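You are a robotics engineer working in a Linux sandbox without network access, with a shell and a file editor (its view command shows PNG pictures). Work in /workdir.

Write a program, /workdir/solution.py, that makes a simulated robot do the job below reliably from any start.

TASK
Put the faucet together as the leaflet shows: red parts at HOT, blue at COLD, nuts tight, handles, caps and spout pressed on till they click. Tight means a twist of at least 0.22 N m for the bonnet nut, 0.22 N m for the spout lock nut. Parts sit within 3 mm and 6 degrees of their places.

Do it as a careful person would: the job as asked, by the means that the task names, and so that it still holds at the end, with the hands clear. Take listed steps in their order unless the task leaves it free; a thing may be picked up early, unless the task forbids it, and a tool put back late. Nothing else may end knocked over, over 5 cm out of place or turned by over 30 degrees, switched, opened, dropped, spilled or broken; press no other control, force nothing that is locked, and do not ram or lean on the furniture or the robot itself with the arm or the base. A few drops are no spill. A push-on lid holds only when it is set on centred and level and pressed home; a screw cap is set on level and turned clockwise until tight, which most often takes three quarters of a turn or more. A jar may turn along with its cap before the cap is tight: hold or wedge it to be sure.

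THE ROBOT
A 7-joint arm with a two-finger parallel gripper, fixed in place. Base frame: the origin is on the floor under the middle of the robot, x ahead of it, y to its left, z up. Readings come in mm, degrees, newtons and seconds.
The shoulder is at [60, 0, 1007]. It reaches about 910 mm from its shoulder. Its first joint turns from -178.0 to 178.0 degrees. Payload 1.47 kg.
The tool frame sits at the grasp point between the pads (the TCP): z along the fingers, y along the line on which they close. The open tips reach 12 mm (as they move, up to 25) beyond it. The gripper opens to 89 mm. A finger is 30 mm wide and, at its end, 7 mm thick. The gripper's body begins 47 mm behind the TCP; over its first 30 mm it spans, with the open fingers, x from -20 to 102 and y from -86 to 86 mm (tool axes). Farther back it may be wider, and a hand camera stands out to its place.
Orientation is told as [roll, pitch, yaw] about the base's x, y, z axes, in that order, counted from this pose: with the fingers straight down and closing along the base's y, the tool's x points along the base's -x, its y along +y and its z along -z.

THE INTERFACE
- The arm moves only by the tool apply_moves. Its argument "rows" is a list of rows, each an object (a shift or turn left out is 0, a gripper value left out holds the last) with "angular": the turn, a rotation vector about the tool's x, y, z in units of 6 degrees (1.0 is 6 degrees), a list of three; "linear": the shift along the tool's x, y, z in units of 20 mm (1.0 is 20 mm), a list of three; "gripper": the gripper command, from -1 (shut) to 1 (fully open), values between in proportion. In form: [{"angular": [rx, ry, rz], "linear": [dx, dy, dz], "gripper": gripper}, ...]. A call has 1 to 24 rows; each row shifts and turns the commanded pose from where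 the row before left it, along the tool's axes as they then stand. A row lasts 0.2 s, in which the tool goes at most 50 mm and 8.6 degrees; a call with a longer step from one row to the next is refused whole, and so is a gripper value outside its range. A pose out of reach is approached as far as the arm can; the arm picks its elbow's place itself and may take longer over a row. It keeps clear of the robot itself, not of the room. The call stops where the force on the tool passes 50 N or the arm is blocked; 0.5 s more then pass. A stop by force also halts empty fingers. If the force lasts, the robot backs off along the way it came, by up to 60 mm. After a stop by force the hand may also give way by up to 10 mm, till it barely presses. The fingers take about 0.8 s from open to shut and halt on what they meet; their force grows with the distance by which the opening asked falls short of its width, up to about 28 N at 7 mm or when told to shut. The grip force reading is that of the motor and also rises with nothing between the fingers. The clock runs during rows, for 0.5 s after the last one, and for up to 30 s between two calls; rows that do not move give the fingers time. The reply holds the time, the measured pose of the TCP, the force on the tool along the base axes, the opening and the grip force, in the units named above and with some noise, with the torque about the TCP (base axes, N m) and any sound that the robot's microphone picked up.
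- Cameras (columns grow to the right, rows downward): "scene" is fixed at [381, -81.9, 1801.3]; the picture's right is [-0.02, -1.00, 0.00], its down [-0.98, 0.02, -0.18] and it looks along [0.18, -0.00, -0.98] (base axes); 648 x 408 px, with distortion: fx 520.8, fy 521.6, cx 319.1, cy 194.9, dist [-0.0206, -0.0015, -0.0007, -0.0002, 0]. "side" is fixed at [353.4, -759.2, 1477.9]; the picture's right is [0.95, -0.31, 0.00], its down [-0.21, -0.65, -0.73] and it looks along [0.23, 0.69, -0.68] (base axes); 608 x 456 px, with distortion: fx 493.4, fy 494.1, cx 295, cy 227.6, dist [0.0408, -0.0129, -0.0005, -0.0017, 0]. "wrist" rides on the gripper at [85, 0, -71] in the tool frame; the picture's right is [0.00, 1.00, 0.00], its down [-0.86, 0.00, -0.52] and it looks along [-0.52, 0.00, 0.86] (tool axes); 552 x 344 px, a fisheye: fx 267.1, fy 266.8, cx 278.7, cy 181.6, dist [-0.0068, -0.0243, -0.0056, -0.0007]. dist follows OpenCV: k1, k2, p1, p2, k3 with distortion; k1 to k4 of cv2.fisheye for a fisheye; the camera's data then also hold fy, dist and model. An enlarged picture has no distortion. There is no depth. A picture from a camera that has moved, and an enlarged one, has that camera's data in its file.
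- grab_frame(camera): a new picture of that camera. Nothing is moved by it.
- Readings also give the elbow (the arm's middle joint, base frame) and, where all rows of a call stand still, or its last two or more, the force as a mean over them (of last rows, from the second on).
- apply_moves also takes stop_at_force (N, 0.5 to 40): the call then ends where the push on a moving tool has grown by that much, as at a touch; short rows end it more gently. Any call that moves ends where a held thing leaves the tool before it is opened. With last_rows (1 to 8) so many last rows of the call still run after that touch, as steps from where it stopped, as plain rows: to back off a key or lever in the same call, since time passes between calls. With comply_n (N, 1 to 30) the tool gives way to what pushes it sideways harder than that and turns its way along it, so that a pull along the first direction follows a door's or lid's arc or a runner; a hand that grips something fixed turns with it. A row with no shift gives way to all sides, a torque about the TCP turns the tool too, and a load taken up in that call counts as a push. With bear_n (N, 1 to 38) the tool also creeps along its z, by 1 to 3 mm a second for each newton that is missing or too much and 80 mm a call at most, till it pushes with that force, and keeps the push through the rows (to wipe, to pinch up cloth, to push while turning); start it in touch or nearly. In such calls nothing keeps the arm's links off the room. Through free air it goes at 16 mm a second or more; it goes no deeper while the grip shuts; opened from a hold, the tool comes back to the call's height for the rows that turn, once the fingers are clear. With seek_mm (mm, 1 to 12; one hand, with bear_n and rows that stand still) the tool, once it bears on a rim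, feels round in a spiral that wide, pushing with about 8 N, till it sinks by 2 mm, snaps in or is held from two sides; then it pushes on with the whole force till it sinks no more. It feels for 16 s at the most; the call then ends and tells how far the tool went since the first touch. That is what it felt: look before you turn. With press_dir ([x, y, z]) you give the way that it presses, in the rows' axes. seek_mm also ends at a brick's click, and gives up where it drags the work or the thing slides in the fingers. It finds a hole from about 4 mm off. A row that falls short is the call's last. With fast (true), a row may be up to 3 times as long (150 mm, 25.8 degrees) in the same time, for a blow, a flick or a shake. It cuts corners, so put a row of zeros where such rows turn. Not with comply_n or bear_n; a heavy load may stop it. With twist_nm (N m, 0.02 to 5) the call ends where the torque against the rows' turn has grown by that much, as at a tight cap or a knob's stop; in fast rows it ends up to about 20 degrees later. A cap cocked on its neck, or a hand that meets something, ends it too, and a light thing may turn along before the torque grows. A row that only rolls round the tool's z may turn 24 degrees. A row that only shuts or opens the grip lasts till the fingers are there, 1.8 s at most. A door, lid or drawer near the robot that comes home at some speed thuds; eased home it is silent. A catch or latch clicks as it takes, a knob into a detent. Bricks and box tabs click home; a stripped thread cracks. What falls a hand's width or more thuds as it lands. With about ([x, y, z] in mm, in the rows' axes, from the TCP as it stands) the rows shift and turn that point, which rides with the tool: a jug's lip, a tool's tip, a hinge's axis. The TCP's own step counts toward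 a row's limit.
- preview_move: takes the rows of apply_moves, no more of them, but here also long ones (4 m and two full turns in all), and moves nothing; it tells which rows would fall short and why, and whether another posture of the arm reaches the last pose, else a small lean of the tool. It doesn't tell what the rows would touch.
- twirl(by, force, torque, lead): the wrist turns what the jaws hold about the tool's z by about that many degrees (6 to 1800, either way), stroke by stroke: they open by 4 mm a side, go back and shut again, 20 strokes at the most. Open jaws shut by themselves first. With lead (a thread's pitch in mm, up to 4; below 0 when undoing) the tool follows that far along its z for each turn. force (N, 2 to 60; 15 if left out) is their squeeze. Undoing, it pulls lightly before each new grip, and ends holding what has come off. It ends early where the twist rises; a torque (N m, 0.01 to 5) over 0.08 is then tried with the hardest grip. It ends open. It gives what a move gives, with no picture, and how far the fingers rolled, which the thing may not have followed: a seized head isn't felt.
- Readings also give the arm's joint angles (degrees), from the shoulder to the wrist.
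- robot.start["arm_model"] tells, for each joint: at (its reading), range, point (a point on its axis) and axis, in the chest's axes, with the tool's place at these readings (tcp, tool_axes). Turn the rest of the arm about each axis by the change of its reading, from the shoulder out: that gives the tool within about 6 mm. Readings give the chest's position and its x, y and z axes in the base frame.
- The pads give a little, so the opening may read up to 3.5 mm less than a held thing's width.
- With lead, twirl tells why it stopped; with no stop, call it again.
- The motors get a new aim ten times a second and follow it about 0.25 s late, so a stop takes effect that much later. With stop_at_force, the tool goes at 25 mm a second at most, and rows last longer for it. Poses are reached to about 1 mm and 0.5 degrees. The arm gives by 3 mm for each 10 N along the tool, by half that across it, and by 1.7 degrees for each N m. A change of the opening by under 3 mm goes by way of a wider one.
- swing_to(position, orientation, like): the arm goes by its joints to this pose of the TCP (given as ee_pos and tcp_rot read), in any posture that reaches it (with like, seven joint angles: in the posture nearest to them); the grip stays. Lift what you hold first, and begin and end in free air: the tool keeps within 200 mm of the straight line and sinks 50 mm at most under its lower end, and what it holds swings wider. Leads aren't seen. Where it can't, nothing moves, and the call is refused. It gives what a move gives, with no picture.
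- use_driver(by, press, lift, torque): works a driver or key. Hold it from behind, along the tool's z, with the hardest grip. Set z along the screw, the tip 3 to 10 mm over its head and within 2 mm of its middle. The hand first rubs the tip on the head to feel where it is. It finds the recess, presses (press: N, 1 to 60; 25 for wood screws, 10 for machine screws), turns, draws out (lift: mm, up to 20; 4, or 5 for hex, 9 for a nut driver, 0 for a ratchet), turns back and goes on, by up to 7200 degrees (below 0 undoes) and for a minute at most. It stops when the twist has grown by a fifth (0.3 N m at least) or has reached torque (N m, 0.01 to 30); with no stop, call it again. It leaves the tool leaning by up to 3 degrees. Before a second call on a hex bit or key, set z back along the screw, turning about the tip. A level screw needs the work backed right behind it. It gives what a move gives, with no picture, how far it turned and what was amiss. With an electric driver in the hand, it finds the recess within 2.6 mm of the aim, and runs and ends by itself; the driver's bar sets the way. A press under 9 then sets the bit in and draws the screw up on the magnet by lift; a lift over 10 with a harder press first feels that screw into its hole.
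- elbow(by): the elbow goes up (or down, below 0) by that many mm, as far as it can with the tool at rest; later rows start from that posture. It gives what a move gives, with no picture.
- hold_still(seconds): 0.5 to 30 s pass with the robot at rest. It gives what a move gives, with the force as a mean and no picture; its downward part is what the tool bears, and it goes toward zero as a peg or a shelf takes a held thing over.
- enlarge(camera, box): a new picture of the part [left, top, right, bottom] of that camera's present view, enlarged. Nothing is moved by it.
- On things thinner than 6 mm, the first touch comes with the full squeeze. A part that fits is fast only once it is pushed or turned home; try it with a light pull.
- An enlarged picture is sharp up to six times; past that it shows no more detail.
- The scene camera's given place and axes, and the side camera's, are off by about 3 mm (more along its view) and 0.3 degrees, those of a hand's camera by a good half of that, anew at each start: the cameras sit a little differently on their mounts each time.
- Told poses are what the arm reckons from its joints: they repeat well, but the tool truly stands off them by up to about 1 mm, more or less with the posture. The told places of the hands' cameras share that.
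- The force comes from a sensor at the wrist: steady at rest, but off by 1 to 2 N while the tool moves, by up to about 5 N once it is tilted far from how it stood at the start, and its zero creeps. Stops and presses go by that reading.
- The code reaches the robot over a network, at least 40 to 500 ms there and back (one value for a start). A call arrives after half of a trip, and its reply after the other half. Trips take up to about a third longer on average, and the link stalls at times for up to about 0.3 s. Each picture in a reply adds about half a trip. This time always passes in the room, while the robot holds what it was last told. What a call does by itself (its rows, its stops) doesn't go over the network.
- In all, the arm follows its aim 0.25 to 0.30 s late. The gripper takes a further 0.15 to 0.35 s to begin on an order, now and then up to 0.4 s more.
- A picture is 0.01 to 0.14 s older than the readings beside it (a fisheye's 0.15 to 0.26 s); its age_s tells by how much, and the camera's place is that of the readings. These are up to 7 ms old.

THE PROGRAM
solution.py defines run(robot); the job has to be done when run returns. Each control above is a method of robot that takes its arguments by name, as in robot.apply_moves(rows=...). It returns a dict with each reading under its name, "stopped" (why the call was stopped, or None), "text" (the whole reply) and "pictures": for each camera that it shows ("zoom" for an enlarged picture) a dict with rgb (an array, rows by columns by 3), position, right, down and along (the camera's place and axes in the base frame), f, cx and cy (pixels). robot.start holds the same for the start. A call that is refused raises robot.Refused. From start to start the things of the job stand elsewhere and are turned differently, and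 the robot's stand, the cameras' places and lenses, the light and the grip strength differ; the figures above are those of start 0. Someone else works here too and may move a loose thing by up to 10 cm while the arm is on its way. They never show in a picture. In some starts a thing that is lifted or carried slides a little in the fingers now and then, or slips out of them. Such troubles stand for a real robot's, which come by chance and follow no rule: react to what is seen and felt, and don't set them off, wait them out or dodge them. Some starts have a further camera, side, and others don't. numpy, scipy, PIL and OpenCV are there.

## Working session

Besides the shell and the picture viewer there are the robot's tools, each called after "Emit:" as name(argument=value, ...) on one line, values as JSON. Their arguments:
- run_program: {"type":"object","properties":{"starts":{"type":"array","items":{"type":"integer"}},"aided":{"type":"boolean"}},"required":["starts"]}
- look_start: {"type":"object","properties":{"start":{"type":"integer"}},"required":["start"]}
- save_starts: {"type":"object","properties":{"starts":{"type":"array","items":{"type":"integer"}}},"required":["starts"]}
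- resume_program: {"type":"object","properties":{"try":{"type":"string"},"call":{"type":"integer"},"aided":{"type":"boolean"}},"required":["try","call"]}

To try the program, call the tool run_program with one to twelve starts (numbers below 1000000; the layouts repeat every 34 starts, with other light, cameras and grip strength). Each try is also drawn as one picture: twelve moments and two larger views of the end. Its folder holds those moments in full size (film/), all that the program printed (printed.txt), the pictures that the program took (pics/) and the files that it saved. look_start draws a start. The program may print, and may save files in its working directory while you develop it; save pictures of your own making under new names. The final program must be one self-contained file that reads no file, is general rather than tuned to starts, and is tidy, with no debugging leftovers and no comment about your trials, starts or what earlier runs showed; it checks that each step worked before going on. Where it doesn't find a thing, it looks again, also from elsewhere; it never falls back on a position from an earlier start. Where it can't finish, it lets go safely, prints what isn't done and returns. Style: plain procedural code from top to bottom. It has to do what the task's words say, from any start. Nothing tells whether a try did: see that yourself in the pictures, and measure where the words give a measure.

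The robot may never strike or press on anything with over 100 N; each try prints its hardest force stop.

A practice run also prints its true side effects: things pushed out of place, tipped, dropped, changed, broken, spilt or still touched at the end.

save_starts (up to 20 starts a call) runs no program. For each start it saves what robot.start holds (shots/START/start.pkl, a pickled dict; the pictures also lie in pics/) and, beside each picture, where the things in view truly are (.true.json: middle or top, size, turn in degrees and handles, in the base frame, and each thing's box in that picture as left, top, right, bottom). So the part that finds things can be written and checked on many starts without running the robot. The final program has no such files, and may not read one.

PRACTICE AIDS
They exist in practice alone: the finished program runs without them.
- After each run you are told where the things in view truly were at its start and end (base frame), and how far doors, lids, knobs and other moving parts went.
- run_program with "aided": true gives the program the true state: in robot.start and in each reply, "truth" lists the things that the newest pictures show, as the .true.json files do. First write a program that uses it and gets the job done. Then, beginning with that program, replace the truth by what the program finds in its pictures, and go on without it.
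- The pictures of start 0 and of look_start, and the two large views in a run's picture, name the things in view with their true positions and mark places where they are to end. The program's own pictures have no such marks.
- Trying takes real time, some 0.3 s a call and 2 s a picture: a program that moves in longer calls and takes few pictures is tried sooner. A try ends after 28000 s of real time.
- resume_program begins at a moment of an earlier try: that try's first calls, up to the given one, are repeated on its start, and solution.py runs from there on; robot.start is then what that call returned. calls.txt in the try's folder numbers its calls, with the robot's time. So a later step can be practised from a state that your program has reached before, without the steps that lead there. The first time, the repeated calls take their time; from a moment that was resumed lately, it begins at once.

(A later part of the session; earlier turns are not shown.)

```bash
cd /workdir; for r in 040 041 042 043 044 045 046 047 048; do echo "== $r"; awk '/^def _F\(\)/{p=1;next} p' runs/${r}_*/solution.py | cut -c1-170 | head -14; grep -i "pop\|snap" runs/${r}_*/log.txt | awk '{printf "%s:%s ", $1, ($0~/pop/?"pop":"snap")}' | cut -c1-300; echo; done 2>&1 | cut -c1-220 | head -120
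```

```text
== 040
def _heard(): return [l for l in _extra(S.reply) if 'heard' in l]
def run(robot):
    _restore(robot)
    rng=np.random.default_rng(0)
    pose=np.array([-1.0,104.1,878.9,135.3,-11.4])
    follow([shifted(pose, 20*UP), pose], 5, 1)
    for n in range(24):
        variant=n%3
        follow([shifted(pose, np.r_[rng.normal(0,0.5,2),0])],rest=2)
        set_grip(0); a=_heard(); z=S.tcp[2]; F0=S.force; worst=0; w=S.opening
        for k in range(10):
            nudge(1.5*UP); worst=min(worst,(S.force-F0)[2])
            if _heard() or (S.tcp[2]-z>4 and (S.force-F0)[2]>-3): break
        b=_heard(); up=S.tcp[2]-z
899:snap 900:pop 904:snap 910:pop 914:snap 923:pop 926:snap 930:pop 946:snap 948:pop 959:snap 964:pop 976:snap 977:pop 988:snap 991:pop 994:snap 998:pop 1002:snap 1006:pop 1010:snap 1015:pop 1018:snap 1020:pop 1030:snap 

== 041
def _heard(): return [l for l in _extra(S.reply) if 'heard' in l]
def run(robot):
    _restore(robot)
    rng=np.random.default_rng(0)
    pose=np.array([-1.0,104.1,878.9,135.3,-11.4])
    for n in range(8):
        set_grip(0); F0=S.force
        lean=(-11.4,0)[n%2]; head=(135.3,-20)[n%2]
        p=make_pose(np.r_[HOT,872+np.sin(np.radians(abs(lean)))*11]-hand_axes(head,lean)[:,2]*tip_reach(0),head,lean)
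        follow([shifted(p,15*UP)],rest=2)
        follow([shifted(p,-8*UP)],2,0,stop_at_force=(3,3,6,6,10,10,15,15)[n]); print(n,'press',_heard(),S.force-F0,S.pose-p)
        follow([shifted(p,15*UP)],rest=2); print('  up',_heard())
        follow([shifted(pose,40*UP)],opening=56,rest=3)
        follow([pose],5,1)
891:snap 892:pop 943:snap 944:pop 951:snap 955:pop 981:snap 984:pop 992:snap 993:pop 999:snap 1002:pop 1044:snap 1045:pop 1051:snap 1055:pop 1071:snap 1072:pop 1083:snap 1088:pop 

== 042
def _heard(): return ''.join(l[6:] for l in _extra(S.reply) if 'heard' in l)
def run(robot):
    _restore(robot)
    set_grip(0)
    for n,(dx,dy,top) in enumerate([(0,0,12),(0,0,30),(0,0,8),(9,0,15),(-9,0,15),(0,12,15),(0,-12,15),(0,0,12)]):
        p=make_pose(np.r_[HOT,872]+[dx,dy,0]+UP*tip_reach(0),0,0)
        follow([shifted(p,12*UP),shifted(p,1.5*UP)],5,rest=3); F0=S.force; out=[]
        for k in range(30):
            nudge(-0.7*UP); f=(S.force-F0)[2]; out.append('%.1f:%.1f%s'%(S.tcp[2]-p[2],f,_heard()))
            if f>top: break
        out.append('|')
        for k in range(30):
            nudge(0.7*UP); f=(S.force-F0)[2]; out.append('%.1f:%.1f%s'%(S.tcp[2]-p[2],f,_heard()))
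            if S.tcp[2]-p[2]>1.5: break
903:snap 934:pop 946:snap 1008:pop 1026:snap 1045:pop 1059:snap 1094:pop 1112:snap 1147:pop 1165:snap 

== 043
def _heard(): return ''.join(l[6:] for l in _extra(S.reply) if 'heard' in l)
def _press(dx,dy,top,wait=0,wig=0):
    p=make_pose(np.r_[HOT,872]+[dx,dy,0]+UP*tip_reach(0),0,0)
    follow([shifted(p,6*UP),shifted(p,1.5*UP)],5,rest=2); F0=S.force; h=''
    note(S.robot.apply_moves(rows=[{}]*10, bear_n=top)); h+=_heard(); f=(S.force-F0)[2]
    if wait: note(S.robot.hold_still(seconds=wait)); h+=_heard()
    if wig:
        rows=[{'linear':[wig/20*np.cos(a),wig/20*np.sin(a),0]} for a in np.radians(np.arange(0,720,45))]
        note(S.robot.apply_moves(rows=rows, bear_n=top)); h+=_heard()
    follow([shifted(p,6*UP)],rest=2); h+=' |'+_heard()
    print((dx,dy,top,wait,wig),'%.1f'%f,h)
    return 'pop' not in h
def run(robot):
    _restore(robot)
895:snap 896:pop 901:snap 902:pop 906:snap 908:pop 912:snap 913:pop 917:snap 919:pop 923:snap 924:pop 929:snap 940:pop 945:snap 

== 044
def _heard(): return ''.join(l[6:] for l in _extra(S.reply) if 'heard' in l)
def _press(dx,dy,top,wait=0,wig=0):
    p=make_pose(np.r_[HOT,872]+[dx,dy,0]+UP*tip_reach(0),0,0)
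    follow([shifted(p,6*UP),shifted(p,1.5*UP)],5,rest=2); F0=S.force; h=''
    note(S.robot.apply_moves(rows=[{}]*10, bear_n=top)); h+=_heard(); f=(S.force-F0)[2]
    if wait: note(S.robot.hold_still(seconds=wait)); h+=_heard()
    if wig:
        rows=[{'linear':[wig/20*np.cos(a),wig/20*np.sin(a),0]} for a in np.radians(np.arange(0,720,45))]
        note(S.robot.apply_moves(rows=rows, bear_n=top)); h+=_heard()
    follow([shifted(p,6*UP)],rest=2); h+=' |'+_heard()
    print((dx,dy,top,wait,wig),'%.1f'%f,h)
    return 'pop' not in h

def _unsnap():
895:snap 896:pop 901:snap 906:pop 910:snap 912:pop 916:snap 920:pop 924:snap 926:pop 936:snap 938:pop 942:snap 950:pop 962:snap 963:pop 968:snap 972:pop 987:snap 988:pop 993:snap 994:pop 996:snap 1000:pop 1005:snap 1014:

== 045
def _heard(): return ''.join(l[6:] for l in _extra(S.reply) if 'heard' in l)
def _press(dx,dy,top,wait=0,wig=0):
    p=make_pose(np.r_[HOT,872]+[dx,dy,0]+UP*tip_reach(0),0,0)
    follow([shifted(p,6*UP),shifted(p,1.5*UP)],5,rest=2); F0=S.force; h=''
    note(S.robot.apply_moves(rows=[{}]*10, bear_n=top)); h+=_heard(); f=(S.force-F0)[2]
    if wait: note(S.robot.hold_still(seconds=wait)); h+=_heard()
    if wig:
        rows=[{'linear':[wig/20*np.cos(a),wig/20*np.sin(a),0]} for a in np.radians(np.arange(0,720,45))]
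        note(S.robot.apply_moves(rows=rows, bear_n=top)); h+=_heard()
    follow([shifted(p,6*UP)],rest=2); h+=' |'+_heard()
    return 'pop' not in h

def _unsnap():
    p=make_pose(np.r_[HOT,846+5]+UP*tip_reach(43),45,0)
895:snap 896:pop 901:snap 905:pop 921:snap 925:pop 941:snap 945:pop 960:snap 962:pop 966:snap 970:pop 986:snap 990:pop 1006:snap 1010:pop 1026:snap 1030:pop 1045:snap 1049:pop 1065:snap 1069:pop 1084:snap 1086:pop 1090:s

== 046
_H=[]
_wrap('note', after=lambda r,m,reply:_H.extend(l[7:] for l in _extra(reply) if 'heard' in l))
def _heard():
    h=' '.join(_H); _H.clear(); return h
def _press():
    p=make_pose(np.r_[HOT,872]+UP*tip_reach(0),45,0)
    set_grip(0); follow([shifted(p,6*UP),shifted(p,1.5*UP)],5,rest=2); _heard()
    note(S.robot.apply_moves(rows=[{}]*8, bear_n=10))
    follow([shifted(p,25*UP)],rest=2); h=_heard(); print('press',h)
    return 'pop' not in h
def _hold():
    p=make_pose(np.r_[HOT,846+5]+UP*tip_reach(43),45,0)
    follow([shifted(p,45*UP)],opening=58,rest=3); follow([p],5,1); set_grip(0); return p
def _free(p): set_grip(58); follow([shifted(p,45*UP)],rest=1); print('  during',_heard())
893:snap 895:pop 916:snap 917:pop 938:snap 940:pop 961:snap 962:pop 968:snap 976:pop 984:snap 985:pop 991:snap 1008:pop 1029:snap 1030:pop 1051:snap 1052:pop 1073:snap 1075:pop 1097:snap 1098:pop 1104:snap 1112:pop 1119:

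== 047
```

```bash
cd /workdir; for r in runs/057_start109 runs/061_start115 runs/066_start77 runs/066_start83 runs/066_start84 runs/069_start143 runs/069_start152 runs/069_start154; do echo -n "$(basename $r): "; awk '/STEP (handle|cap|red cap|blue cap)/{printf "\n   [%s %s %s %s] ", $1,$4,$5,$6} /STEP rod/{exit} /picked open/&&s{printf "pick%s(%s) ", $1,$4} /STEP handle/{s=1} /heard/&&s{printf "%s:%s ", $1, ($0~/pop/?"pop":"snap")}' $r/log.txt | grep pop | tr '\n' ' '; echo; done
```

```text
057_start109:    [789 handle at COLD] pick801(43.2) 824:snap 825:pop 834:snap 867:pop 872:snap  
061_start115:    [817 handle at COLD] pick828(42.8) 842:snap 844:pop 852:snap 885:pop 890:snap  
066_start77:    [812 handle at HOT] pick823(46.5) 836:snap 838:pop 846:snap 879:pop 884:snap 917:pop 922:snap  
066_start83:    [758 handle at HOT] pick768(43.3) 781:snap 782:pop 791:snap  
066_start84:    [791 handle at COLD] pick803(43.6) 827:snap 828:pop 837:snap 870:pop 875:snap  
069_start143:    [998 handle at HOT] pick1014(45.9) 1034:snap 1036:pop 1045:snap 1078:pop 1084:snap     [1119 handle at COLD] pick1132(43.2) 1147:snap 1148:pop 1157:snap 1190:pop 1195:snap 1229:pop 1234:snap  
069_start152:    [828 handle at COLD] pick840(43.5) 861:snap 862:pop 870:snap 903:pop 908:snap 941:pop 945:snap 978:pop 983:snap  
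069_start154:    [824 handle at HOT] pick839(45.4) 854:snap 856:pop 864:snap 898:pop 903:snap 936:pop 941:snap  
```

```bash
cd /workdir; for r in 045 046 047; do echo "== $r"; cut -c1-130 runs/${r}_*/printed.txt | head -24 | tr '\n' ';'; echo; done | cut -c1-1500; awk '/^def run\(robot\):/{n++} n>=3' runs/047_*/solution.py | cut -c1-200 | head -30; awk '/^def run\(robot\):/{n++} n>=3' runs/045_*/solution.py | cut -c1-200 | head -16;  for r in 055 056; do grep -i "pop\|snap" runs/${r}_*/log.txt | awk '{printf "%s:%s ", $1, ($0~/pop/?"pop":"snap")}'; echo; done
```

```text
== 045
(0, 0, 10) --++++;(0, 0, 15) ?+++++;(0, 0, 22) ??++++;(0, 0, 30) ??++++;(0, 12, 8) --++++;(0, 12, 15) ??++++;(0, -12, 15) ??++++;(0, 12, 25) ??++++;(0, -12, 25) ?+++++;(18, 0, 22) ??++++;(-18, 0, 22) ?+++++;
== 046
press snap pop;push [1.5 0.  0. ] [-3.9  0.1  0.2] [ 1.2 -0.3  1.7]   during ;press snap pop;push [0.  1.5 0. ] [-1.1 -2.3  0.8] [-0.7  0.5  2.4]   during ;press snap pop;push [-1.5  0.   0. ] [2.4 0.6 0.1] [-0.8 -0.2  1.8]   during ;press snap pop;push [ 0.  -1.5  0. ] [0.4 1.2 0.5] [1.5 0.2 0.1]   during snap pop;press snap pop;push [3 0 0] [-8.9  0.4 -0.3] [1.5 0.3 0.5]   during snap;press pop;push [0 3 0] [-0.5 -2.3  0.6] [-0.7  0.4  2.5]   during ;press snap pop;push [-3  0  0] [ 4.5  0.1 -0.4] [-1.9 -0.2  2.3]   during ;press snap pop;push [ 0 -3  0] [-1.1  2.9  0.1] [-0.2 -0.7  1.9]   during ;press snap pop;push [5 0 0] [-6.3 -0.2  1.1] [1.9 0.  1.6]   during ;press snap pop;push [0 5 0] [-1.3 -5.2 -0.3] [-0.1  0.3 -0. ]   during snap pop;press snap pop;push [-5  0  0] [13.2 -0.1 -1.8] [-0.  -0.2  3.8]   during ;press snap pop;push [ 0 -5  0] [-0.8  4.9  0.6] [-0.1 -1.1  1.2]   during ;
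== 047
press 3 10 snap pop [-0.8, -0.8, -0.8, -0.8];press 3 10 snap pop [-0.7, -0.7, -0.7, -0.7];press 6 10 snap pop [-0.6, -0.6, -0.6, -0.6, -0.6, -0.6, -0.6];press 6 10 snap [-0.4, -0.4, -0.4, -0.4, -0.4, -0.4, -0.4];  during pop;press 0 10 snap [-0.5];press 0 10  [-0.5];
def run(robot):
    _restore(robot)
    for w in (3,3,6,6,12,12):
        if _press(w): break
    p=_hold(); follow([shifted(p,9*UP)],2,2); _free(p)
    _press(); _press()
def run(robot):
    _restore(robot)
    set_grip(0); res={}
    for rep in range(6):
        for a in [(0,0,10),(0,0,15),(0,0,22),(0,0,30),(0,12,8),(0,12,15),(0,-12,15),(0,12,25),(0,-12,25),(18,0,22),(-18,0,22)]:
            ok=_press(*a); res[a]=res.get(a,'')+('-' if not ok else '+' if _unsnap() else '?')
    for a in res: print(a,res[a])
892:snap 926:pop 930:snap 964:pop 968:snap 1001:pop 1006:snap 1072:pop 
892:snap 925:pop 930:snap 963:pop 968:snap 1001:pop 1006:snap 1038:pop 1043:snap 1076:pop 1081:snap 1141:snap 
```

Emit:
run_program(starts=[144,145,146,147,148,149,150,151,86,87,170,171])

```text
start 144: the program ran to its end; ended at 1161 s after 531 calls; force stops 0; side effects: none; picture: runs/070_start144/film.png
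truly, at the start (base frame, mm): base ring middle [508.0, 211.0, 744.0], turned 44.0 degrees; base ring middle [351.0, 426.0, 744.0], turned -117.0 degrees; base ring middle [686.0, -60.0, 744.0], turned 167.0 degrees; red cartridge middle [291.0, 367.0, 771.0], turned -104.0 degrees; tall trim bell middle [575.0, 637.0, 757.0], turned 112.0 degrees; blue cartridge middle [329.0, 309.0, 771.0], turned -19.0 degrees; tall trim bell middle [745.0, 35.0, 757.0], turned 2.0 degrees; low spout collar middle [628.0, 37.0, 751.0], turned 127.0 degrees; lift rod middle [491.0, 534.0, 805.0], turned -45.0 degrees; bonnet nut middle [401.0, 295.0, 751.0], turned -22.0 degrees; cross handle middle [436.0, 381.0, 753.0], turned 164.0 degrees; red index cap middle [470.0, 280.0, 747.0], turned -159.0 degrees; bonnet nut middle [554.0, 163.0, 751.0], turned -35.0 degrees; cross handle middle [678.0, 127.0, 753.0], turned 73.0 degrees; blue index cap middle [623.0, 179.0, 747.0], turned -77.0 degrees; spout lock nut middle [502.0, 326.0, 746.0], turned 76.0 degrees
truly, at the end (base frame, mm): base ring middle [554.0, 386.0, 802.0], turned 58.0 degrees; base ring middle [626.0, 315.0, 802.0], turned -140.0 degrees; base ring middle [698.0, 243.0, 802.0], turned -167.0 degrees; red cartridge middle [553.0, 386.0, 829.0], turned -131.0 degrees; tall trim bell middle [555.0, 387.0, 823.0], turned 98.0 degrees; blue cartridge middle [697.0, 244.0, 829.0], turned -48.0 degrees; tall trim bell middle [698.0, 244.0, 823.0], turned 25.0 degrees; low spout collar middle [626.0, 314.0, 817.0], turned -174.0 degrees; lift rod middle [652.0, 342.0, 813.0], turned -66.0 degrees; bonnet nut middle [554.0, 387.0, 823.0], turned -44.0 degrees; cross handle middle [554.0, 387.0, 859.0], turned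 135.0 degrees; red index cap middle [554.0, 387.0, 874.0], turned -156.0 degrees; bonnet nut middle [698.0, 243.0, 823.0], turned -53.0 degrees; cross handle middle [698.0, 243.0, 859.0], turned 45.0 degrees; blue index cap middle [698.0, 243.0, 874.0], turned -74.0 degrees; spout lock nut middle [626.0, 315.0, 812.0], turned 55.0 degrees
ring on the middle post: the ring is not in the fingers
red cartridge at HOT: the cartridge has shifted in the fingers
collar on the middle post: the arm was stopped on its way
The faucet is put together.

start 145: the program ran to its end; ended at 1165 s after 407 calls; force stops 0; side effects: none; picture: runs/070_start145/film.png
truly, at the start (base frame, mm): base ring middle [484.0, 377.0, 744.0], turned -70.0 degrees; base ring middle [515.0, 202.0, 744.0], turned 71.0 degrees; base ring middle [743.0, 66.0, 744.0], turned -148.0 degrees; red cartridge middle [453.0, 572.0, 771.0], turned -102.0 degrees; tall trim bell middle [317.0, 406.0, 757.0], turned 120.0 degrees; blue cartridge middle [570.0, 337.0, 771.0], turned 126.0 degrees; tall trim bell middle [651.0, 95.0, 757.0], turned 169.0 degrees; low spout collar middle [632.0, 246.0, 751.0], turned 26.0 degrees; lift rod middle [527.0, 569.0, 805.0], turned -45.0 degrees; bonnet nut middle [386.0, 320.0, 751.0], turned 142.0 degrees; cross handle middle [421.0, 429.0, 753.0], turned -137.0 degrees; red index cap middle [427.0, 347.0, 747.0], turned -47.0 degrees; bonnet nut middle [580.0, 128.0, 751.0], turned -149.0 degrees; cross handle middle [714.0, 156.0, 753.0], turned -62.0 degrees; blue index cap middle [683.0, 212.0, 747.0], turned 23.0 degrees; spout lock nut middle [541.0, 288.0, 746.0], turned -109.0 degrees
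truly, at the end (base frame, mm): base ring middle [590.0, 422.0, 802.0], turned -74.0 degrees; base ring middle [661.0, 350.0, 802.0], turned 78.0 degrees; base ring middle [733.0, 278.0, 802.0], turned -131.0 degrees; red cartridge middle [589.0, 422.0, 829.0], turned -119.0 degrees; tall trim bell middle [590.0, 422.0, 823.0], turned 101.0 degrees; blue cartridge middle [733.0, 279.0, 829.0], turned -110.0 degrees; tall trim bell middle [732.0, 279.0, 823.0], turned -43.0 degrees; low spout collar middle [661.0, 350.0, 817.0], turned 34.0 degrees; lift rod middle [688.0, 377.0, 813.0], turned -65.0 degrees; bonnet nut middle [589.0, 422.0, 823.0], turned 128.0 degrees; cross handle middle [589.0, 422.0, 859.0], turned -135.0 degrees; red index cap middle [589.0, 422.0, 874.0], turned -52.0 degrees; bonnet nut middle [733.0, 278.0, 823.0], turned -27.0 degrees; cross handle middle [733.0, 278.0, 859.0], turned -135.0 degrees; blue index cap middle [733.0, 278.0, 874.0], turned 17.0 degrees; spout lock nut middle [661.0, 350.0, 812.0], turned -122.0 degrees
bonnet nut at HOT: the bonnet nut is not in the fingers
The faucet is put together.

start 146: the program ran to its end; ended at 1115 s after 365 calls; force stops 0; side effects: none; picture: runs/070_start146/film.png
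truly, at the start (base frame, mm): base ring middle [322.0, 264.0, 744.0], turned -45.0 degrees; base ring middle [459.0, 120.0, 744.0], turned -45.0 degrees; base ring middle [711.0, 13.0, 744.0], turned 32.0 degrees; red cartridge middle [264.0, 293.0, 771.0], turned 178.0 degrees; tall trim bell middle [238.0, 350.0, 757.0], turned 35.0 degrees; blue cartridge middle [417.0, 534.0, 771.0], turned -55.0 degrees; tall trim bell middle [611.0, -3.0, 757.0], turned -26.0 degrees; low spout collar middle [532.0, 167.0, 751.0], turned -120.0 degrees; lift rod middle [456.0, 499.0, 805.0], turned -45.0 degrees; bonnet nut middle [370.0, 195.0, 751.0], turned -106.0 degrees; cross handle middle [387.0, 319.0, 753.0], turned 43.0 degrees; red index cap middle [441.0, 246.0, 747.0], turned -9.0 degrees; bonnet nut middle [512.0, 59.0, 751.0], turned 177.0 degrees; cross handle middle [653.0, 76.0, 753.0], turned -60.0 degrees; blue index cap middle [612.0, 130.0, 747.0], turned 65.0 degrees; spout lock nut middle [476.0, 206.0, 746.0], turned -43.0 degrees
truly, at the end (base frame, mm): base ring middle [519.0, 352.0, 802.0], turned -52.0 degrees; base ring middle [590.0, 279.0, 802.0], turned -34.0 degrees; base ring middle [663.0, 207.0, 802.0], turned 51.0 degrees; red cartridge middle [519.0, 352.0, 829.0], turned 161.0 degrees; tall trim bell middle [518.0, 351.0, 823.0], turned 13.0 degrees; blue cartridge middle [662.0, 207.0, 829.0], turned -93.0 degrees; tall trim bell middle [662.0, 206.0, 823.0], turned -6.0 degrees; low spout collar middle [590.0, 279.0, 817.0], turned -111.0 degrees; lift rod middle [456.0, 499.0, 805.0], turned -45.0 degrees; bonnet nut middle [519.0, 351.0, 823.0], turned -122.0 degrees; cross handle middle [519.0, 351.0, 859.0], turned 42.0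 degrees; red index cap middle [441.0, 246.0, 747.0], turned -9.0 degrees; bonnet nut middle [662.0, 208.0, 823.0], turned 167.0 degrees; cross handle middle [719.0, 91.0, 753.0], turned -61.0 degrees; blue index cap middle [612.0, 130.0, 747.0], turned 65.0 degrees; spout lock nut middle [590.0, 279.0, 812.0], turned -54.0 degrees
ring at COLD: the arm was stopped on its way
handle at COLD: no free way for the hand
handle at COLD: no free spot on the table
handle at COLD: no free spot on the table
handle at COLD: no free spot on the table
handle at COLD: no free spot on the table
handle at COLD: no free spot on the table
backing off: no free spot on the table
setting it down: no free spot on the table
Not done: handle at COLD; red cap at HOT; blue cap at COLD; rod in its hole; spout on the middle post

start 147: the program ran to its end; ended at 2678 s after 1115 calls; force stops 0; side effects: none; picture: runs/070_start147/film.png
truly, at the start (base frame, mm): base ring middle [240.0, 261.0, 744.0], turned -39.0 degrees; base ring middle [358.0, 125.0, 744.0], turned -97.0 degrees; base ring middle [634.0, 23.0, 744.0], turned 133.0 degrees; red cartridge middle [332.0, 301.0, 771.0], turned -173.0 degrees; tall trim bell middle [178.0, 319.0, 757.0], turned -151.0 degrees; blue cartridge middle [249.0, 445.0, 771.0], turned 164.0 degrees; tall trim bell middle [486.0, 5.0, 757.0], turned -40.0 degrees; low spout collar middle [472.0, 178.0, 751.0], turned -52.0 degrees; lift rod middle [385.0, 499.0, 805.0], turned -45.0 degrees; bonnet nut middle [342.0, 221.0, 751.0], turned -61.0 degrees; cross handle middle [282.0, 360.0, 753.0], turned -119.0 degrees; red index cap middle [364.0, 329.0, 747.0], turned -10.0 degrees; bonnet nut middle [441.0, 83.0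, 751.0], turned 95.0 degrees; cross handle middle [564.0, 70.0, 753.0], turned -48.0 degrees; blue index cap middle [520.0, 122.0, 747.0], turned -95.0 degrees; spout lock nut middle [406.0, 269.0, 746.0], turned -54.0 degrees
truly, at the end (base frame, mm): base ring middle [449.0, 351.0, 802.0], turned -54.0 degrees; base ring middle [519.0, 279.0, 802.0], turned -89.0 degrees; base ring middle [592.0, 208.0, 802.0], turned 152.0 degrees; red cartridge middle [447.0, 351.0, 829.0], turned -174.0 degrees; tall trim bell middle [448.0, 352.0, 823.0], turned -178.0 degrees; blue cartridge middle [591.0, 207.0, 829.0], turned 118.0 degrees; tall trim bell middle [593.0, 207.0, 823.0], turned -20.0 degrees; low spout collar middle [519.0, 279.0, 817.0], turned -45.0 degrees; lift rod middle [436.0, 261.0, 777.0], turned -77.0 degrees; bonnet nut middle [448.0, 351.0, 823.0], turned -77.0 degrees; cross handle middle [448.0, 351.0, 859.0], turned -135.0 degrees; red index cap middle [448.0, 351.0, 874.0], turned -16.0 degrees; bonnet nut middle [592.0, 208.0, 823.0], turned 80.0 degrees; cross handle middle [592.0, 208.0, 859.0], turned -47.0 degrees; blue index cap middle [592.0, 208.0, 874.0], turned -87.0 degrees; spout lock nut middle [520.0, 279.0, 812.0], turned -72.0 degrees
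rod in its hole: the arm was stopped on its way
rod in its hole: the rod was not found
rod in its hole: the rod was not found
rod in its hole: the rod was not found
rod in its hole: the rod was not found
rod in its hole: the rod was not found
Not done: rod in its hole; spout on the middle post

start 148: the program ran to its end; ended at 1016 s after 423 calls; force stops 0; side effects: none; picture: runs/070_start148/film.png
truly, at the start (base frame, mm): base ring middle [391.0, 452.0, 744.0], turned 123.0 degrees; base ring middle [495.0, 197.0, 744.0], turned -134.0 degrees; base ring middle [722.0, 46.0, 744.0], turned -147.0 degrees; red cartridge middle [410.0, 576.0, 771.0], turned 89.0 degrees; tall trim bell middle [318.0, 399.0, 757.0], turned -67.0 degrees; blue cartridge middle [430.0, 404.0, 771.0], turned 51.0 degrees; tall trim bell middle [606.0, 184.0, 757.0], turned 144.0 degrees; low spout collar middle [578.0, 273.0, 751.0], turned -56.0 degrees; lift rod middle [491.0, 605.0, 805.0], turned -45.0 degrees; bonnet nut middle [417.0, 328.0, 751.0], turned 169.0 degrees; cross handle middle [490.0, 508.0, 753.0], turned 21.0 degrees; red index cap middle [476.0, 379.0, 747.0], turned 145.0 degrees; bonnet nut middle [555.0, 132.0, 751.0], turned -93.0 degrees; cross handle middle [680.0, 122.0, 753.0], turned -24.0 degrees; blue index cap middle [629.0, 241.0, 747.0], turned -60.0 degrees; spout lock nut middle [525.0, 326.0, 746.0], turned 70.0 degrees
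truly, at the end (base frame, mm): base ring middle [554.0, 457.0, 802.0], turned 111.0 degrees; base ring middle [625.0, 385.0, 802.0], turned -129.0 degrees; base ring middle [697.0, 313.0, 802.0], turned -124.0 degrees; red cartridge middle [554.0, 457.0, 829.0], turned 73.0 degrees; tall trim bell middle [554.0, 457.0, 823.0], turned -82.0 degrees; blue cartridge middle [698.0, 313.0, 829.0], turned -88.0 degrees; tall trim bell middle [697.0, 314.0, 823.0], turned 37.0 degrees; low spout collar middle [625.0, 385.0, 817.0], turned -49.0 degrees; lift rod middle [654.0, 412.0, 813.0], turned -65.0 degrees; bonnet nut middle [554.0, 457.0, 823.0], turned 149.0 degrees; cross handle middle [554.0, 457.0, 859.0], turned 45.0 degrees; red index cap middle [554.0, 457.0, 874.0], turned 147.0 degrees; bonnet nut middle [698.0, 314.0, 823.0], turned 139.0 degrees; cross handle middle [698.0, 314.0, 859.0], turned -46.0 degrees; blue index cap middle [698.0, 314.0, 874.0], turned -57.0 degrees; spout lock nut middle [626.0, 385.0, 812.0], turned 59.0 degrees
The faucet is put together.

start 149: the program ran to its end; ended at 999 s after 354 calls; force stops 0; side effects: none; picture: runs/070_start149/film.png
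truly, at the start (base frame, mm): base ring middle [294.0, 242.0, 744.0], turned -59.0 degrees; base ring middle [442.0, 181.0, 744.0], turned 21.0 degrees; base ring middle [576.0, -16.0, 744.0], turned 178.0 degrees; red cartridge middle [396.0, 280.0, 771.0], turned 57.0 degrees; tall trim bell middle [405.0, 433.0, 757.0], turned -54.0 degrees; blue cartridge middle [326.0, 372.0, 771.0], turned 111.0 degrees; tall trim bell middle [517.0, 45.0, 757.0], turned 54.0 degrees; low spout collar middle [509.0, 227.0, 751.0], turned -42.0 degrees; lift rod middle [421.0, 534.0, 805.0], turned -45.0 degrees; bonnet nut middle [372.0, 217.0, 751.0], turned 30.0 degrees; cross handle middle [264.0, 410.0, 753.0], turned -58.0 degrees; red index cap middle [426.0, 338.0, 747.0], turned -148.0 degrees; bonnet nut middle [475.0, 110.0, 751.0], turned -44.0 degrees; cross handle middle [573.0, 107.0, 753.0], turned -53.0 degrees; blue index cap middle [523.0, 141.0, 747.0], turned -111.0 degrees; spout lock nut middle [454.0, 267.0, 746.0], turned -45.0 degrees
truly, at the end (base frame, mm): base ring middle [554.0, 314.0, 802.0], turned -73.0 degrees; base ring middle [484.0, 386.0, 802.0], turned 37.0 degrees; base ring middle [626.0, 242.0, 802.0], turned -158.0 degrees; red cartridge middle [483.0, 386.0, 829.0], turned 60.0 degrees; tall trim bell middle [484.0, 387.0, 823.0], turned -63.0 degrees; blue cartridge middle [627.0, 242.0, 829.0], turned 79.0 degrees; tall trim bell middle [627.0, 243.0, 823.0], turned 72.0 degrees; low spout collar middle [556.0, 314.0, 817.0], turned -36.0 degrees; lift rod middle [583.0, 342.0, 813.0], turned -68.0 degrees; bonnet nut middle [483.0, 387.0, 823.0], turned 23.0 degrees; cross handle middle [483.0, 387.0, 859.0], turned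 -45.0 degrees; red index cap middle [483.0, 387.0, 874.0], turned -150.0 degrees; bonnet nut middle [627.0, 243.0, 823.0], turned -59.0 degrees; cross handle middle [627.0, 243.0, 859.0], turned -44.0 degrees; blue index cap middle [627.0, 243.0, 874.0], turned -105.0 degrees; spout lock nut middle [555.0, 315.0, 812.0], turned -58.0 degrees
The faucet is put together.

start 150: the program ran to its end; ended at 1237 s after 498 calls; force stops 0; side effects: none; picture: runs/070_start150/film.png
truly, at the start (base frame, mm): base ring middle [288.0, 369.0, 744.0], turned -114.0 degrees; base ring middle [433.0, 135.0, 744.0], turned 86.0 degrees; base ring middle [680.0, 174.0, 744.0], turned -55.0 degrees; red cartridge middle [382.0, 324.0, 771.0], turned -151.0 degrees; tall trim bell middle [466.0, 600.0, 757.0], turned 35.0 degrees; blue cartridge middle [247.0, 426.0, 771.0], turned 17.0 degrees; tall trim bell middle [619.0, 15.0, 757.0], turned 80.0 degrees; low spout collar middle [513.0, 206.0, 751.0], turned -36.0 degrees; lift rod middle [421.0, 534.0, 805.0], turned -45.0 degrees; bonnet nut middle [366.0, 241.0, 751.0], turned 104.0 degrees; cross handle middle [390.0, 416.0, 753.0], turned 132.0 degrees; red index cap middle [470.0, 312.0, 747.0], turned -132.0 degrees; bonnet nut middle [511.0, 46.0, 751.0], turned -111.0 degrees; cross handle middle [600.0, 123.0, 753.0], turned -62.0 degrees; blue index cap middle [576.0, 186.0, 747.0], turned 120.0 degrees; spout lock nut middle [439.0, 269.0, 746.0], turned -50.0 degrees
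truly, at the end (base frame, mm): base ring middle [483.0, 387.0, 802.0], turned -129.0 degrees; base ring middle [627.0, 244.0, 802.0], turned 91.0 degrees; base ring middle [555.0, 315.0, 802.0], turned -31.0 degrees; red cartridge middle [484.0, 387.0, 829.0], turned -153.0 degrees; tall trim bell middle [484.0, 387.0, 823.0], turned 19.0 degrees; blue cartridge middle [627.0, 242.0, 829.0], turned -21.0 degrees; tall trim bell middle [627.0, 243.0, 823.0], turned 102.0 degrees; low spout collar middle [554.0, 315.0, 817.0], turned -27.0 degrees; lift rod middle [581.0, 341.0, 813.0], turned -68.0 degrees; bonnet nut middle [483.0, 387.0, 823.0], turned 96.0 degrees; cross handle middle [483.0, 387.0, 859.0], turned 133.0 degrees; red index cap middle [483.0, 387.0, 874.0], turned -130.0 degrees; bonnet nut middle [627.0, 243.0, 823.0], turned -116.0 degrees; cross handle middle [627.0, 243.0, 859.0], turned -45.0 degrees; blue index cap middle [627.0, 243.0, 874.0], turned 123.0 degrees; spout lock nut middle [555.0, 315.0, 812.0], turned -64.0 degrees
bonnet nut at HOT: the arm was stopped on its way
The faucet is put together.

start 151: the program ran to its end; ended at 1779 s after 649 calls; force stops 3, the hardest at 50 N; side effects: none; picture: runs/070_start151/film.png
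truly, at the start (base frame, mm): base ring middle [354.0, 179.0, 744.0], turned -38.0 degrees; base ring middle [446.0, 112.0, 744.0], turned -62.0 degrees; base ring middle [723.0, -65.0, 744.0], turned -97.0 degrees; red cartridge middle [511.0, 559.0, 771.0], turned -24.0 degrees; tall trim bell middle [325.0, 340.0, 757.0], turned -87.0 degrees; blue cartridge middle [562.0, 229.0, 771.0], turned 11.0 degrees; tall trim bell middle [615.0, -18.0, 757.0], turned -177.0 degrees; low spout collar middle [481.0, 363.0, 751.0], turned 12.0 degrees; lift rod middle [491.0, 463.0, 805.0], turned -45.0 degrees; bonnet nut middle [434.0, 216.0, 751.0], turned -39.0 degrees; cross handle middle [407.0, 302.0, 753.0], turned -34.0 degrees; red index cap middle [487.0, 275.0, 747.0], turned 59.0 degrees; bonnet nut middle [548.0, 38.0, 751.0], turned -157.0 degrees; cross handle middle [693.0, 29.0, 753.0], turned -55.0 degrees; blue index cap middle [616.0, 120.0, 747.0], turned -100.0 degrees; spout lock nut middle [493.0, 179.0, 746.0], turned -167.0 degrees
truly, at the end (base frame, mm): base ring middle [626.0, 244.0, 802.0], turned -53.0 degrees; base ring middle [554.0, 316.0, 802.0], turned -45.0 degrees; base ring middle [698.0, 171.0, 802.0], turned -76.0 degrees; red cartridge middle [554.0, 316.0, 829.0], turned -43.0 degrees; tall trim bell middle [555.0, 316.0, 823.0], turned -106.0 degrees; blue cartridge middle [698.0, 173.0, 829.0], turned 2.0 degrees; tall trim bell middle [698.0, 172.0, 823.0], turned -160.0 degrees; low spout collar middle [626.0, 243.0, 817.0], turned -6.0 degrees; lift rod middle [653.0, 271.0, 813.0], turned -67.0 degrees; bonnet nut middle [554.0, 316.0, 823.0], turned -66.0 degrees; cross handle middle [554.0, 316.0, 859.0], turned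 -45.0 degrees; red index cap middle [554.0, 316.0, 874.0], turned 59.0 degrees; bonnet nut middle [698.0, 172.0, 823.0], turned -166.0 degrees; cross handle middle [698.0, 172.0, 859.0], turned -45.0 degrees; blue index cap middle [698.0, 172.0, 874.0], turned -97.0 degrees; spout lock nut middle [626.0, 244.0, 812.0], turned -178.0 degrees
bonnet nut at HOT: the bonnet nut is not in the fingers
spout on the middle post: the spout could not be lifted
spout on the middle post: the spout was not found
spout on the middle post: the arm was stopped on its way
spout on the middle post: the arm was stopped on its way
spout on the middle post: the arm was stopped on its way
spout on the middle post: the arm was stopped on its way
Not done: spout on the middle post

start 86: the program ran to its end; ended at 1510 s after 519 calls; force stops 0; side effects: none; picture: runs/070_start86/film.png
truly, at the start (base frame, mm): base ring middle [371.0, 295.0, 744.0], turned 180.0 degrees; base ring middle [512.0, 186.0, 744.0], turned -51.0 degrees; base ring middle [638.0, 28.0, 744.0], turned -180.0 degrees; red cartridge middle [412.0, 213.0, 771.0], turned 148.0 degrees; tall trim bell middle [386.0, 512.0, 757.0], turned -62.0 degrees; blue cartridge middle [492.0, 450.0, 771.0], turned -79.0 degrees; tall trim bell middle [616.0, 169.0, 757.0], turned 158.0 degrees; low spout collar middle [742.0, 67.0, 751.0], turned 32.0 degrees; lift rod middle [491.0, 534.0, 805.0], turned -45.0 degrees; bonnet nut middle [452.0, 264.0, 751.0], turned 131.0 degrees; cross handle middle [433.0, 374.0, 753.0], turned 150.0 degrees; red index cap middle [509.0, 288.0, 747.0], turned -45.0 degrees; bonnet nut middle [560.0, 74.0, 751.0], turned 175.0 degrees; cross handle middle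 [673.0, 119.0, 753.0], turned -45.0 degrees; blue index cap middle [682.0, 182.0, 747.0], turned -52.0 degrees; spout lock nut middle [550.0, 258.0, 746.0], turned -50.0 degrees
truly, at the end (base frame, mm): base ring middle [554.0, 387.0, 802.0], turned 174.0 degrees; base ring middle [626.0, 314.0, 802.0], turned -44.0 degrees; base ring middle [698.0, 244.0, 802.0], turned -162.0 degrees; red cartridge middle [553.0, 386.0, 829.0], turned 155.0 degrees; tall trim bell middle [553.0, 386.0, 823.0], turned -82.0 degrees; blue cartridge middle [698.0, 243.0, 829.0], turned -104.0 degrees; tall trim bell middle [698.0, 244.0, 823.0], turned 157.0 degrees; low spout collar middle [625.0, 316.0, 817.0], turned 61.0 degrees; lift rod middle [652.0, 342.0, 813.0], turned -66.0 degrees; bonnet nut middle [554.0, 387.0, 823.0], turned 117.0 degrees; cross handle middle [554.0, 387.0, 859.0], turned 136.0 degrees; red index cap middle [554.0, 387.0, 874.0], turned -39.0 degrees; bonnet nut middle [698.0, 243.0, 823.0], turned 165.0 degrees; cross handle middle [698.0, 243.0, 859.0], turned -45.0 degrees; blue index cap middle [698.0, 243.0, 874.0], turned -49.0 degrees; spout lock nut middle [626.0, 315.0, 812.0], turned -58.0 degrees
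bonnet nut at COLD: something is in the way of the bonnet nut
spout on the middle post: the arm was stopped on its way
The faucet is put together.

start 87: the program ran to its end; ended at 1126 s after 405 calls; force stops 0; side effects: none; picture: runs/070_start87/film.png
truly, at the start (base frame, mm): base ring middle [402.0, 332.0, 744.0], turned -35.0 degrees; base ring middle [529.0, 194.0, 744.0], turned 16.0 degrees; base ring middle [723.0, 36.0, 744.0], turned -151.0 degrees; red cartridge middle [600.0, 215.0, 771.0], turned -89.0 degrees; tall trim bell middle [345.0, 463.0, 757.0], turned 150.0 degrees; blue cartridge middle [402.0, 421.0, 771.0], turned 109.0 degrees; tall trim bell middle [643.0, 84.0, 757.0], turned -9.0 degrees; low spout collar middle [634.0, 272.0, 751.0], turned 91.0 degrees; lift rod middle [527.0, 569.0, 805.0], turned -45.0 degrees; bonnet nut middle [471.0, 267.0, 751.0], turned -7.0 degrees; cross handle middle [475.0, 380.0, 753.0], turned -30.0 degrees; red index cap middle [500.0, 318.0, 747.0], turned -158.0 degrees; bonnet nut middle [612.0, 159.0, 751.0], turned -53.0 degrees; cross handle middle [739.0, 135.0, 753.0], turned -37.0 degrees; blue index cap middle [673.0, 201.0, 747.0], turned -85.0 degrees; spout lock nut middle [559.0, 301.0, 746.0], turned -40.0 degrees
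truly, at the end (base frame, mm): base ring middle [590.0, 421.0, 802.0], turned -40.0 degrees; base ring middle [660.0, 350.0, 802.0], turned 24.0 degrees; base ring middle [733.0, 277.0, 802.0], turned -131.0 degrees; red cartridge middle [589.0, 422.0, 829.0], turned -72.0 degrees; tall trim bell middle [590.0, 422.0, 823.0], turned 131.0 degrees; blue cartridge middle [733.0, 278.0, 829.0], turned -41.0 degrees; tall trim bell middle [732.0, 278.0, 823.0], turned 141.0 degrees; low spout collar middle [660.0, 350.0, 817.0], turned 96.0 degrees; lift rod middle [687.0, 377.0, 813.0], turned -65.0 degrees; bonnet nut middle [589.0, 422.0, 823.0], turned -25.0 degrees; cross handle middle [589.0, 422.0, 859.0], turned -45.0 degrees; red index cap middle [589.0, 422.0, 874.0], turned -155.0 degrees; bonnet nut middle [733.0, 278.0, 823.0], turned 60.0 degrees; cross handle middle [733.0, 278.0, 859.0], turned -136.0 degrees; blue index cap middle [733.0, 278.0, 874.0], turned -82.0 degrees; spout lock nut middle [661.0, 350.0, 812.0], turned -53.0 degrees
handle at COLD: something is in the way of the handle
The faucet is put together.

start 170: the program ran to its end; ended at 1611 s after 581 calls; force stops 0; side effects: none; picture: runs/070_start170/film.png
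truly, at the start (base frame, mm): base ring middle [546.0, 157.0, 744.0], turned 176.0 degrees; base ring middle [531.0, -110.0, 744.0], turned 157.0 degrees; base ring middle [511.0, -378.0, 744.0], turned -83.0 degrees; red cartridge middle [775.0, 166.0, 771.0], turned -51.0 degrees; tall trim bell middle [711.0, 184.0, 757.0], turned 176.0 degrees; blue cartridge middle [597.0, 3.0, 771.0], turned -56.0 degrees; tall trim bell middle [596.0, -370.0, 757.0], turned -165.0 degrees; low spout collar middle [539.0, 75.0, 751.0], turned 132.0 degrees; lift rod middle [775.0, 130.0, 805.0], turned -90.0 degrees; bonnet nut middle [534.0, -4.0, 751.0], turned 22.0 degrees; cross handle middle [644.0, 62.0, 753.0], turned -177.0 degrees; red index cap middle [624.0, -45.0, 747.0], turned -93.0 degrees; bonnet nut middle [515.0, -250.0, 751.0], turned 155.0 degrees; cross handle middle [600.0, -223.0, 753.0], turned -1.0 degrees; blue index cap middle [599.0, -150.0, 747.0], turned -21.0 degrees; spout lock nut middle [615.0, -94.0, 746.0], turned 163.0 degrees
truly, at the end (base frame, mm): base ring middle [714.0, -120.0, 802.0], turned 149.0 degrees; base ring middle [715.0, -19.0, 802.0], turned 168.0 degrees; base ring middle [715.0, -221.0, 802.0], turned -61.0 degrees; red cartridge middle [715.0, -19.0, 829.0], turned -67.0 degrees; tall trim bell middle [715.0, -20.0, 823.0], turned 159.0 degrees; blue cartridge middle [714.0, -222.0, 829.0], turned -75.0 degrees; tall trim bell middle [715.0, -223.0, 823.0], turned -149.0 degrees; low spout collar middle [715.0, -120.0, 817.0], turned 116.0 degrees; lift rod middle [754.0, -119.0, 813.0], turned -109.0 degrees; bonnet nut middle [715.0, -19.0, 823.0], turned 1.0 degrees; cross handle middle [715.0, -19.0, 859.0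], turned -180.0 degrees; red index cap middle [715.0, -19.0, 874.0], turned -89.0 degrees; bonnet nut middle [715.0, -222.0, 823.0], turned 146.0 degrees; cross handle middle [715.0, -222.0, 859.0], turned 1.0 degrees; blue index cap middle [715.0, -222.0, 874.0], turned -24.0 degrees; spout lock nut middle [715.0, -120.0, 812.0], turned 151.0 degrees
handle at HOT: the handle is not where it was
spout on the middle post: the spout has shifted in the fingers
The faucet is put together.

start 171: the program ran to its end; ended at 1187 s after 429 calls; force stops 0; side effects: none; picture: runs/070_start171/film.png
truly, at the start (base frame, mm): base ring middle [413.0, 325.0, 744.0], turned 40.0 degrees; base ring middle [521.0, 208.0, 744.0], turned -51.0 degrees; base ring middle [774.0, 96.0, 744.0], turned -7.0 degrees; red cartridge middle [455.0, 577.0, 771.0], turned -14.0 degrees; tall trim bell middle [340.0, 445.0, 757.0], turned -37.0 degrees; blue cartridge middle [505.0, 467.0, 771.0], turned -27.0 degrees; tall trim bell middle [659.0, 78.0, 757.0], turned 40.0 degrees; low spout collar middle [608.0, 234.0, 751.0], turned 43.0 degrees; lift rod middle [527.0, 569.0, 805.0], turned -45.0 degrees; bonnet nut middle [446.0, 251.0, 751.0], turned -32.0 degrees; cross handle middle [455.0, 401.0, 753.0], turned -43.0 degrees; red index cap middle [498.0, 325.0, 747.0], turned -69.0 degrees; bonnet nut middle [566.0, 149.0, 751.0], turned 166.0 degrees; cross handle middle [706.0, 159.0, 753.0], turned 93.0 degrees; blue index cap middle [647.0, 195.0, 747.0], turned -38.0 degrees; spout lock nut middle [559.0, 311.0, 746.0], turned -9.0 degrees
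truly, at the end (base frame, mm): base ring middle [590.0, 421.0, 802.0], turned 36.0 degrees; base ring middle [662.0, 349.0, 802.0], turned -76.0 degrees; base ring middle [734.0, 277.0, 802.0], turned 9.0 degrees; red cartridge middle [589.0, 422.0, 829.0], turned -31.0 degrees; tall trim bell middle [589.0, 423.0, 823.0], turned -56.0 degrees; blue cartridge middle [733.0, 278.0, 829.0], turned 176.0 degrees; tall trim bell middle [733.0, 279.0, 823.0], turned -174.0 degrees; low spout collar middle [662.0, 349.0, 817.0], turned 22.0 degrees; lift rod middle [688.0, 376.0, 813.0], turned -65.0 degrees; bonnet nut middle [589.0, 422.0, 823.0], turned -41.0 degrees; cross handle middle [589.0, 422.0, 859.0], turned -44.0 degrees; red index cap middle [589.0, 422.0, 874.0], turned -69.0 degrees; bonnet nut middle [733.0, 278.0, 823.0], turned 17.0 degrees; cross handle middle [733.0, 278.0, 859.0], turned 46.0 degrees; blue index cap middle [733.0, 278.0, 874.0], turned -34.0 degrees; spout lock nut middle [661.0, 350.0, 812.0], turned -24.0 degrees
collar on the middle post: the arm was stopped on its way
The faucet is put together.
```

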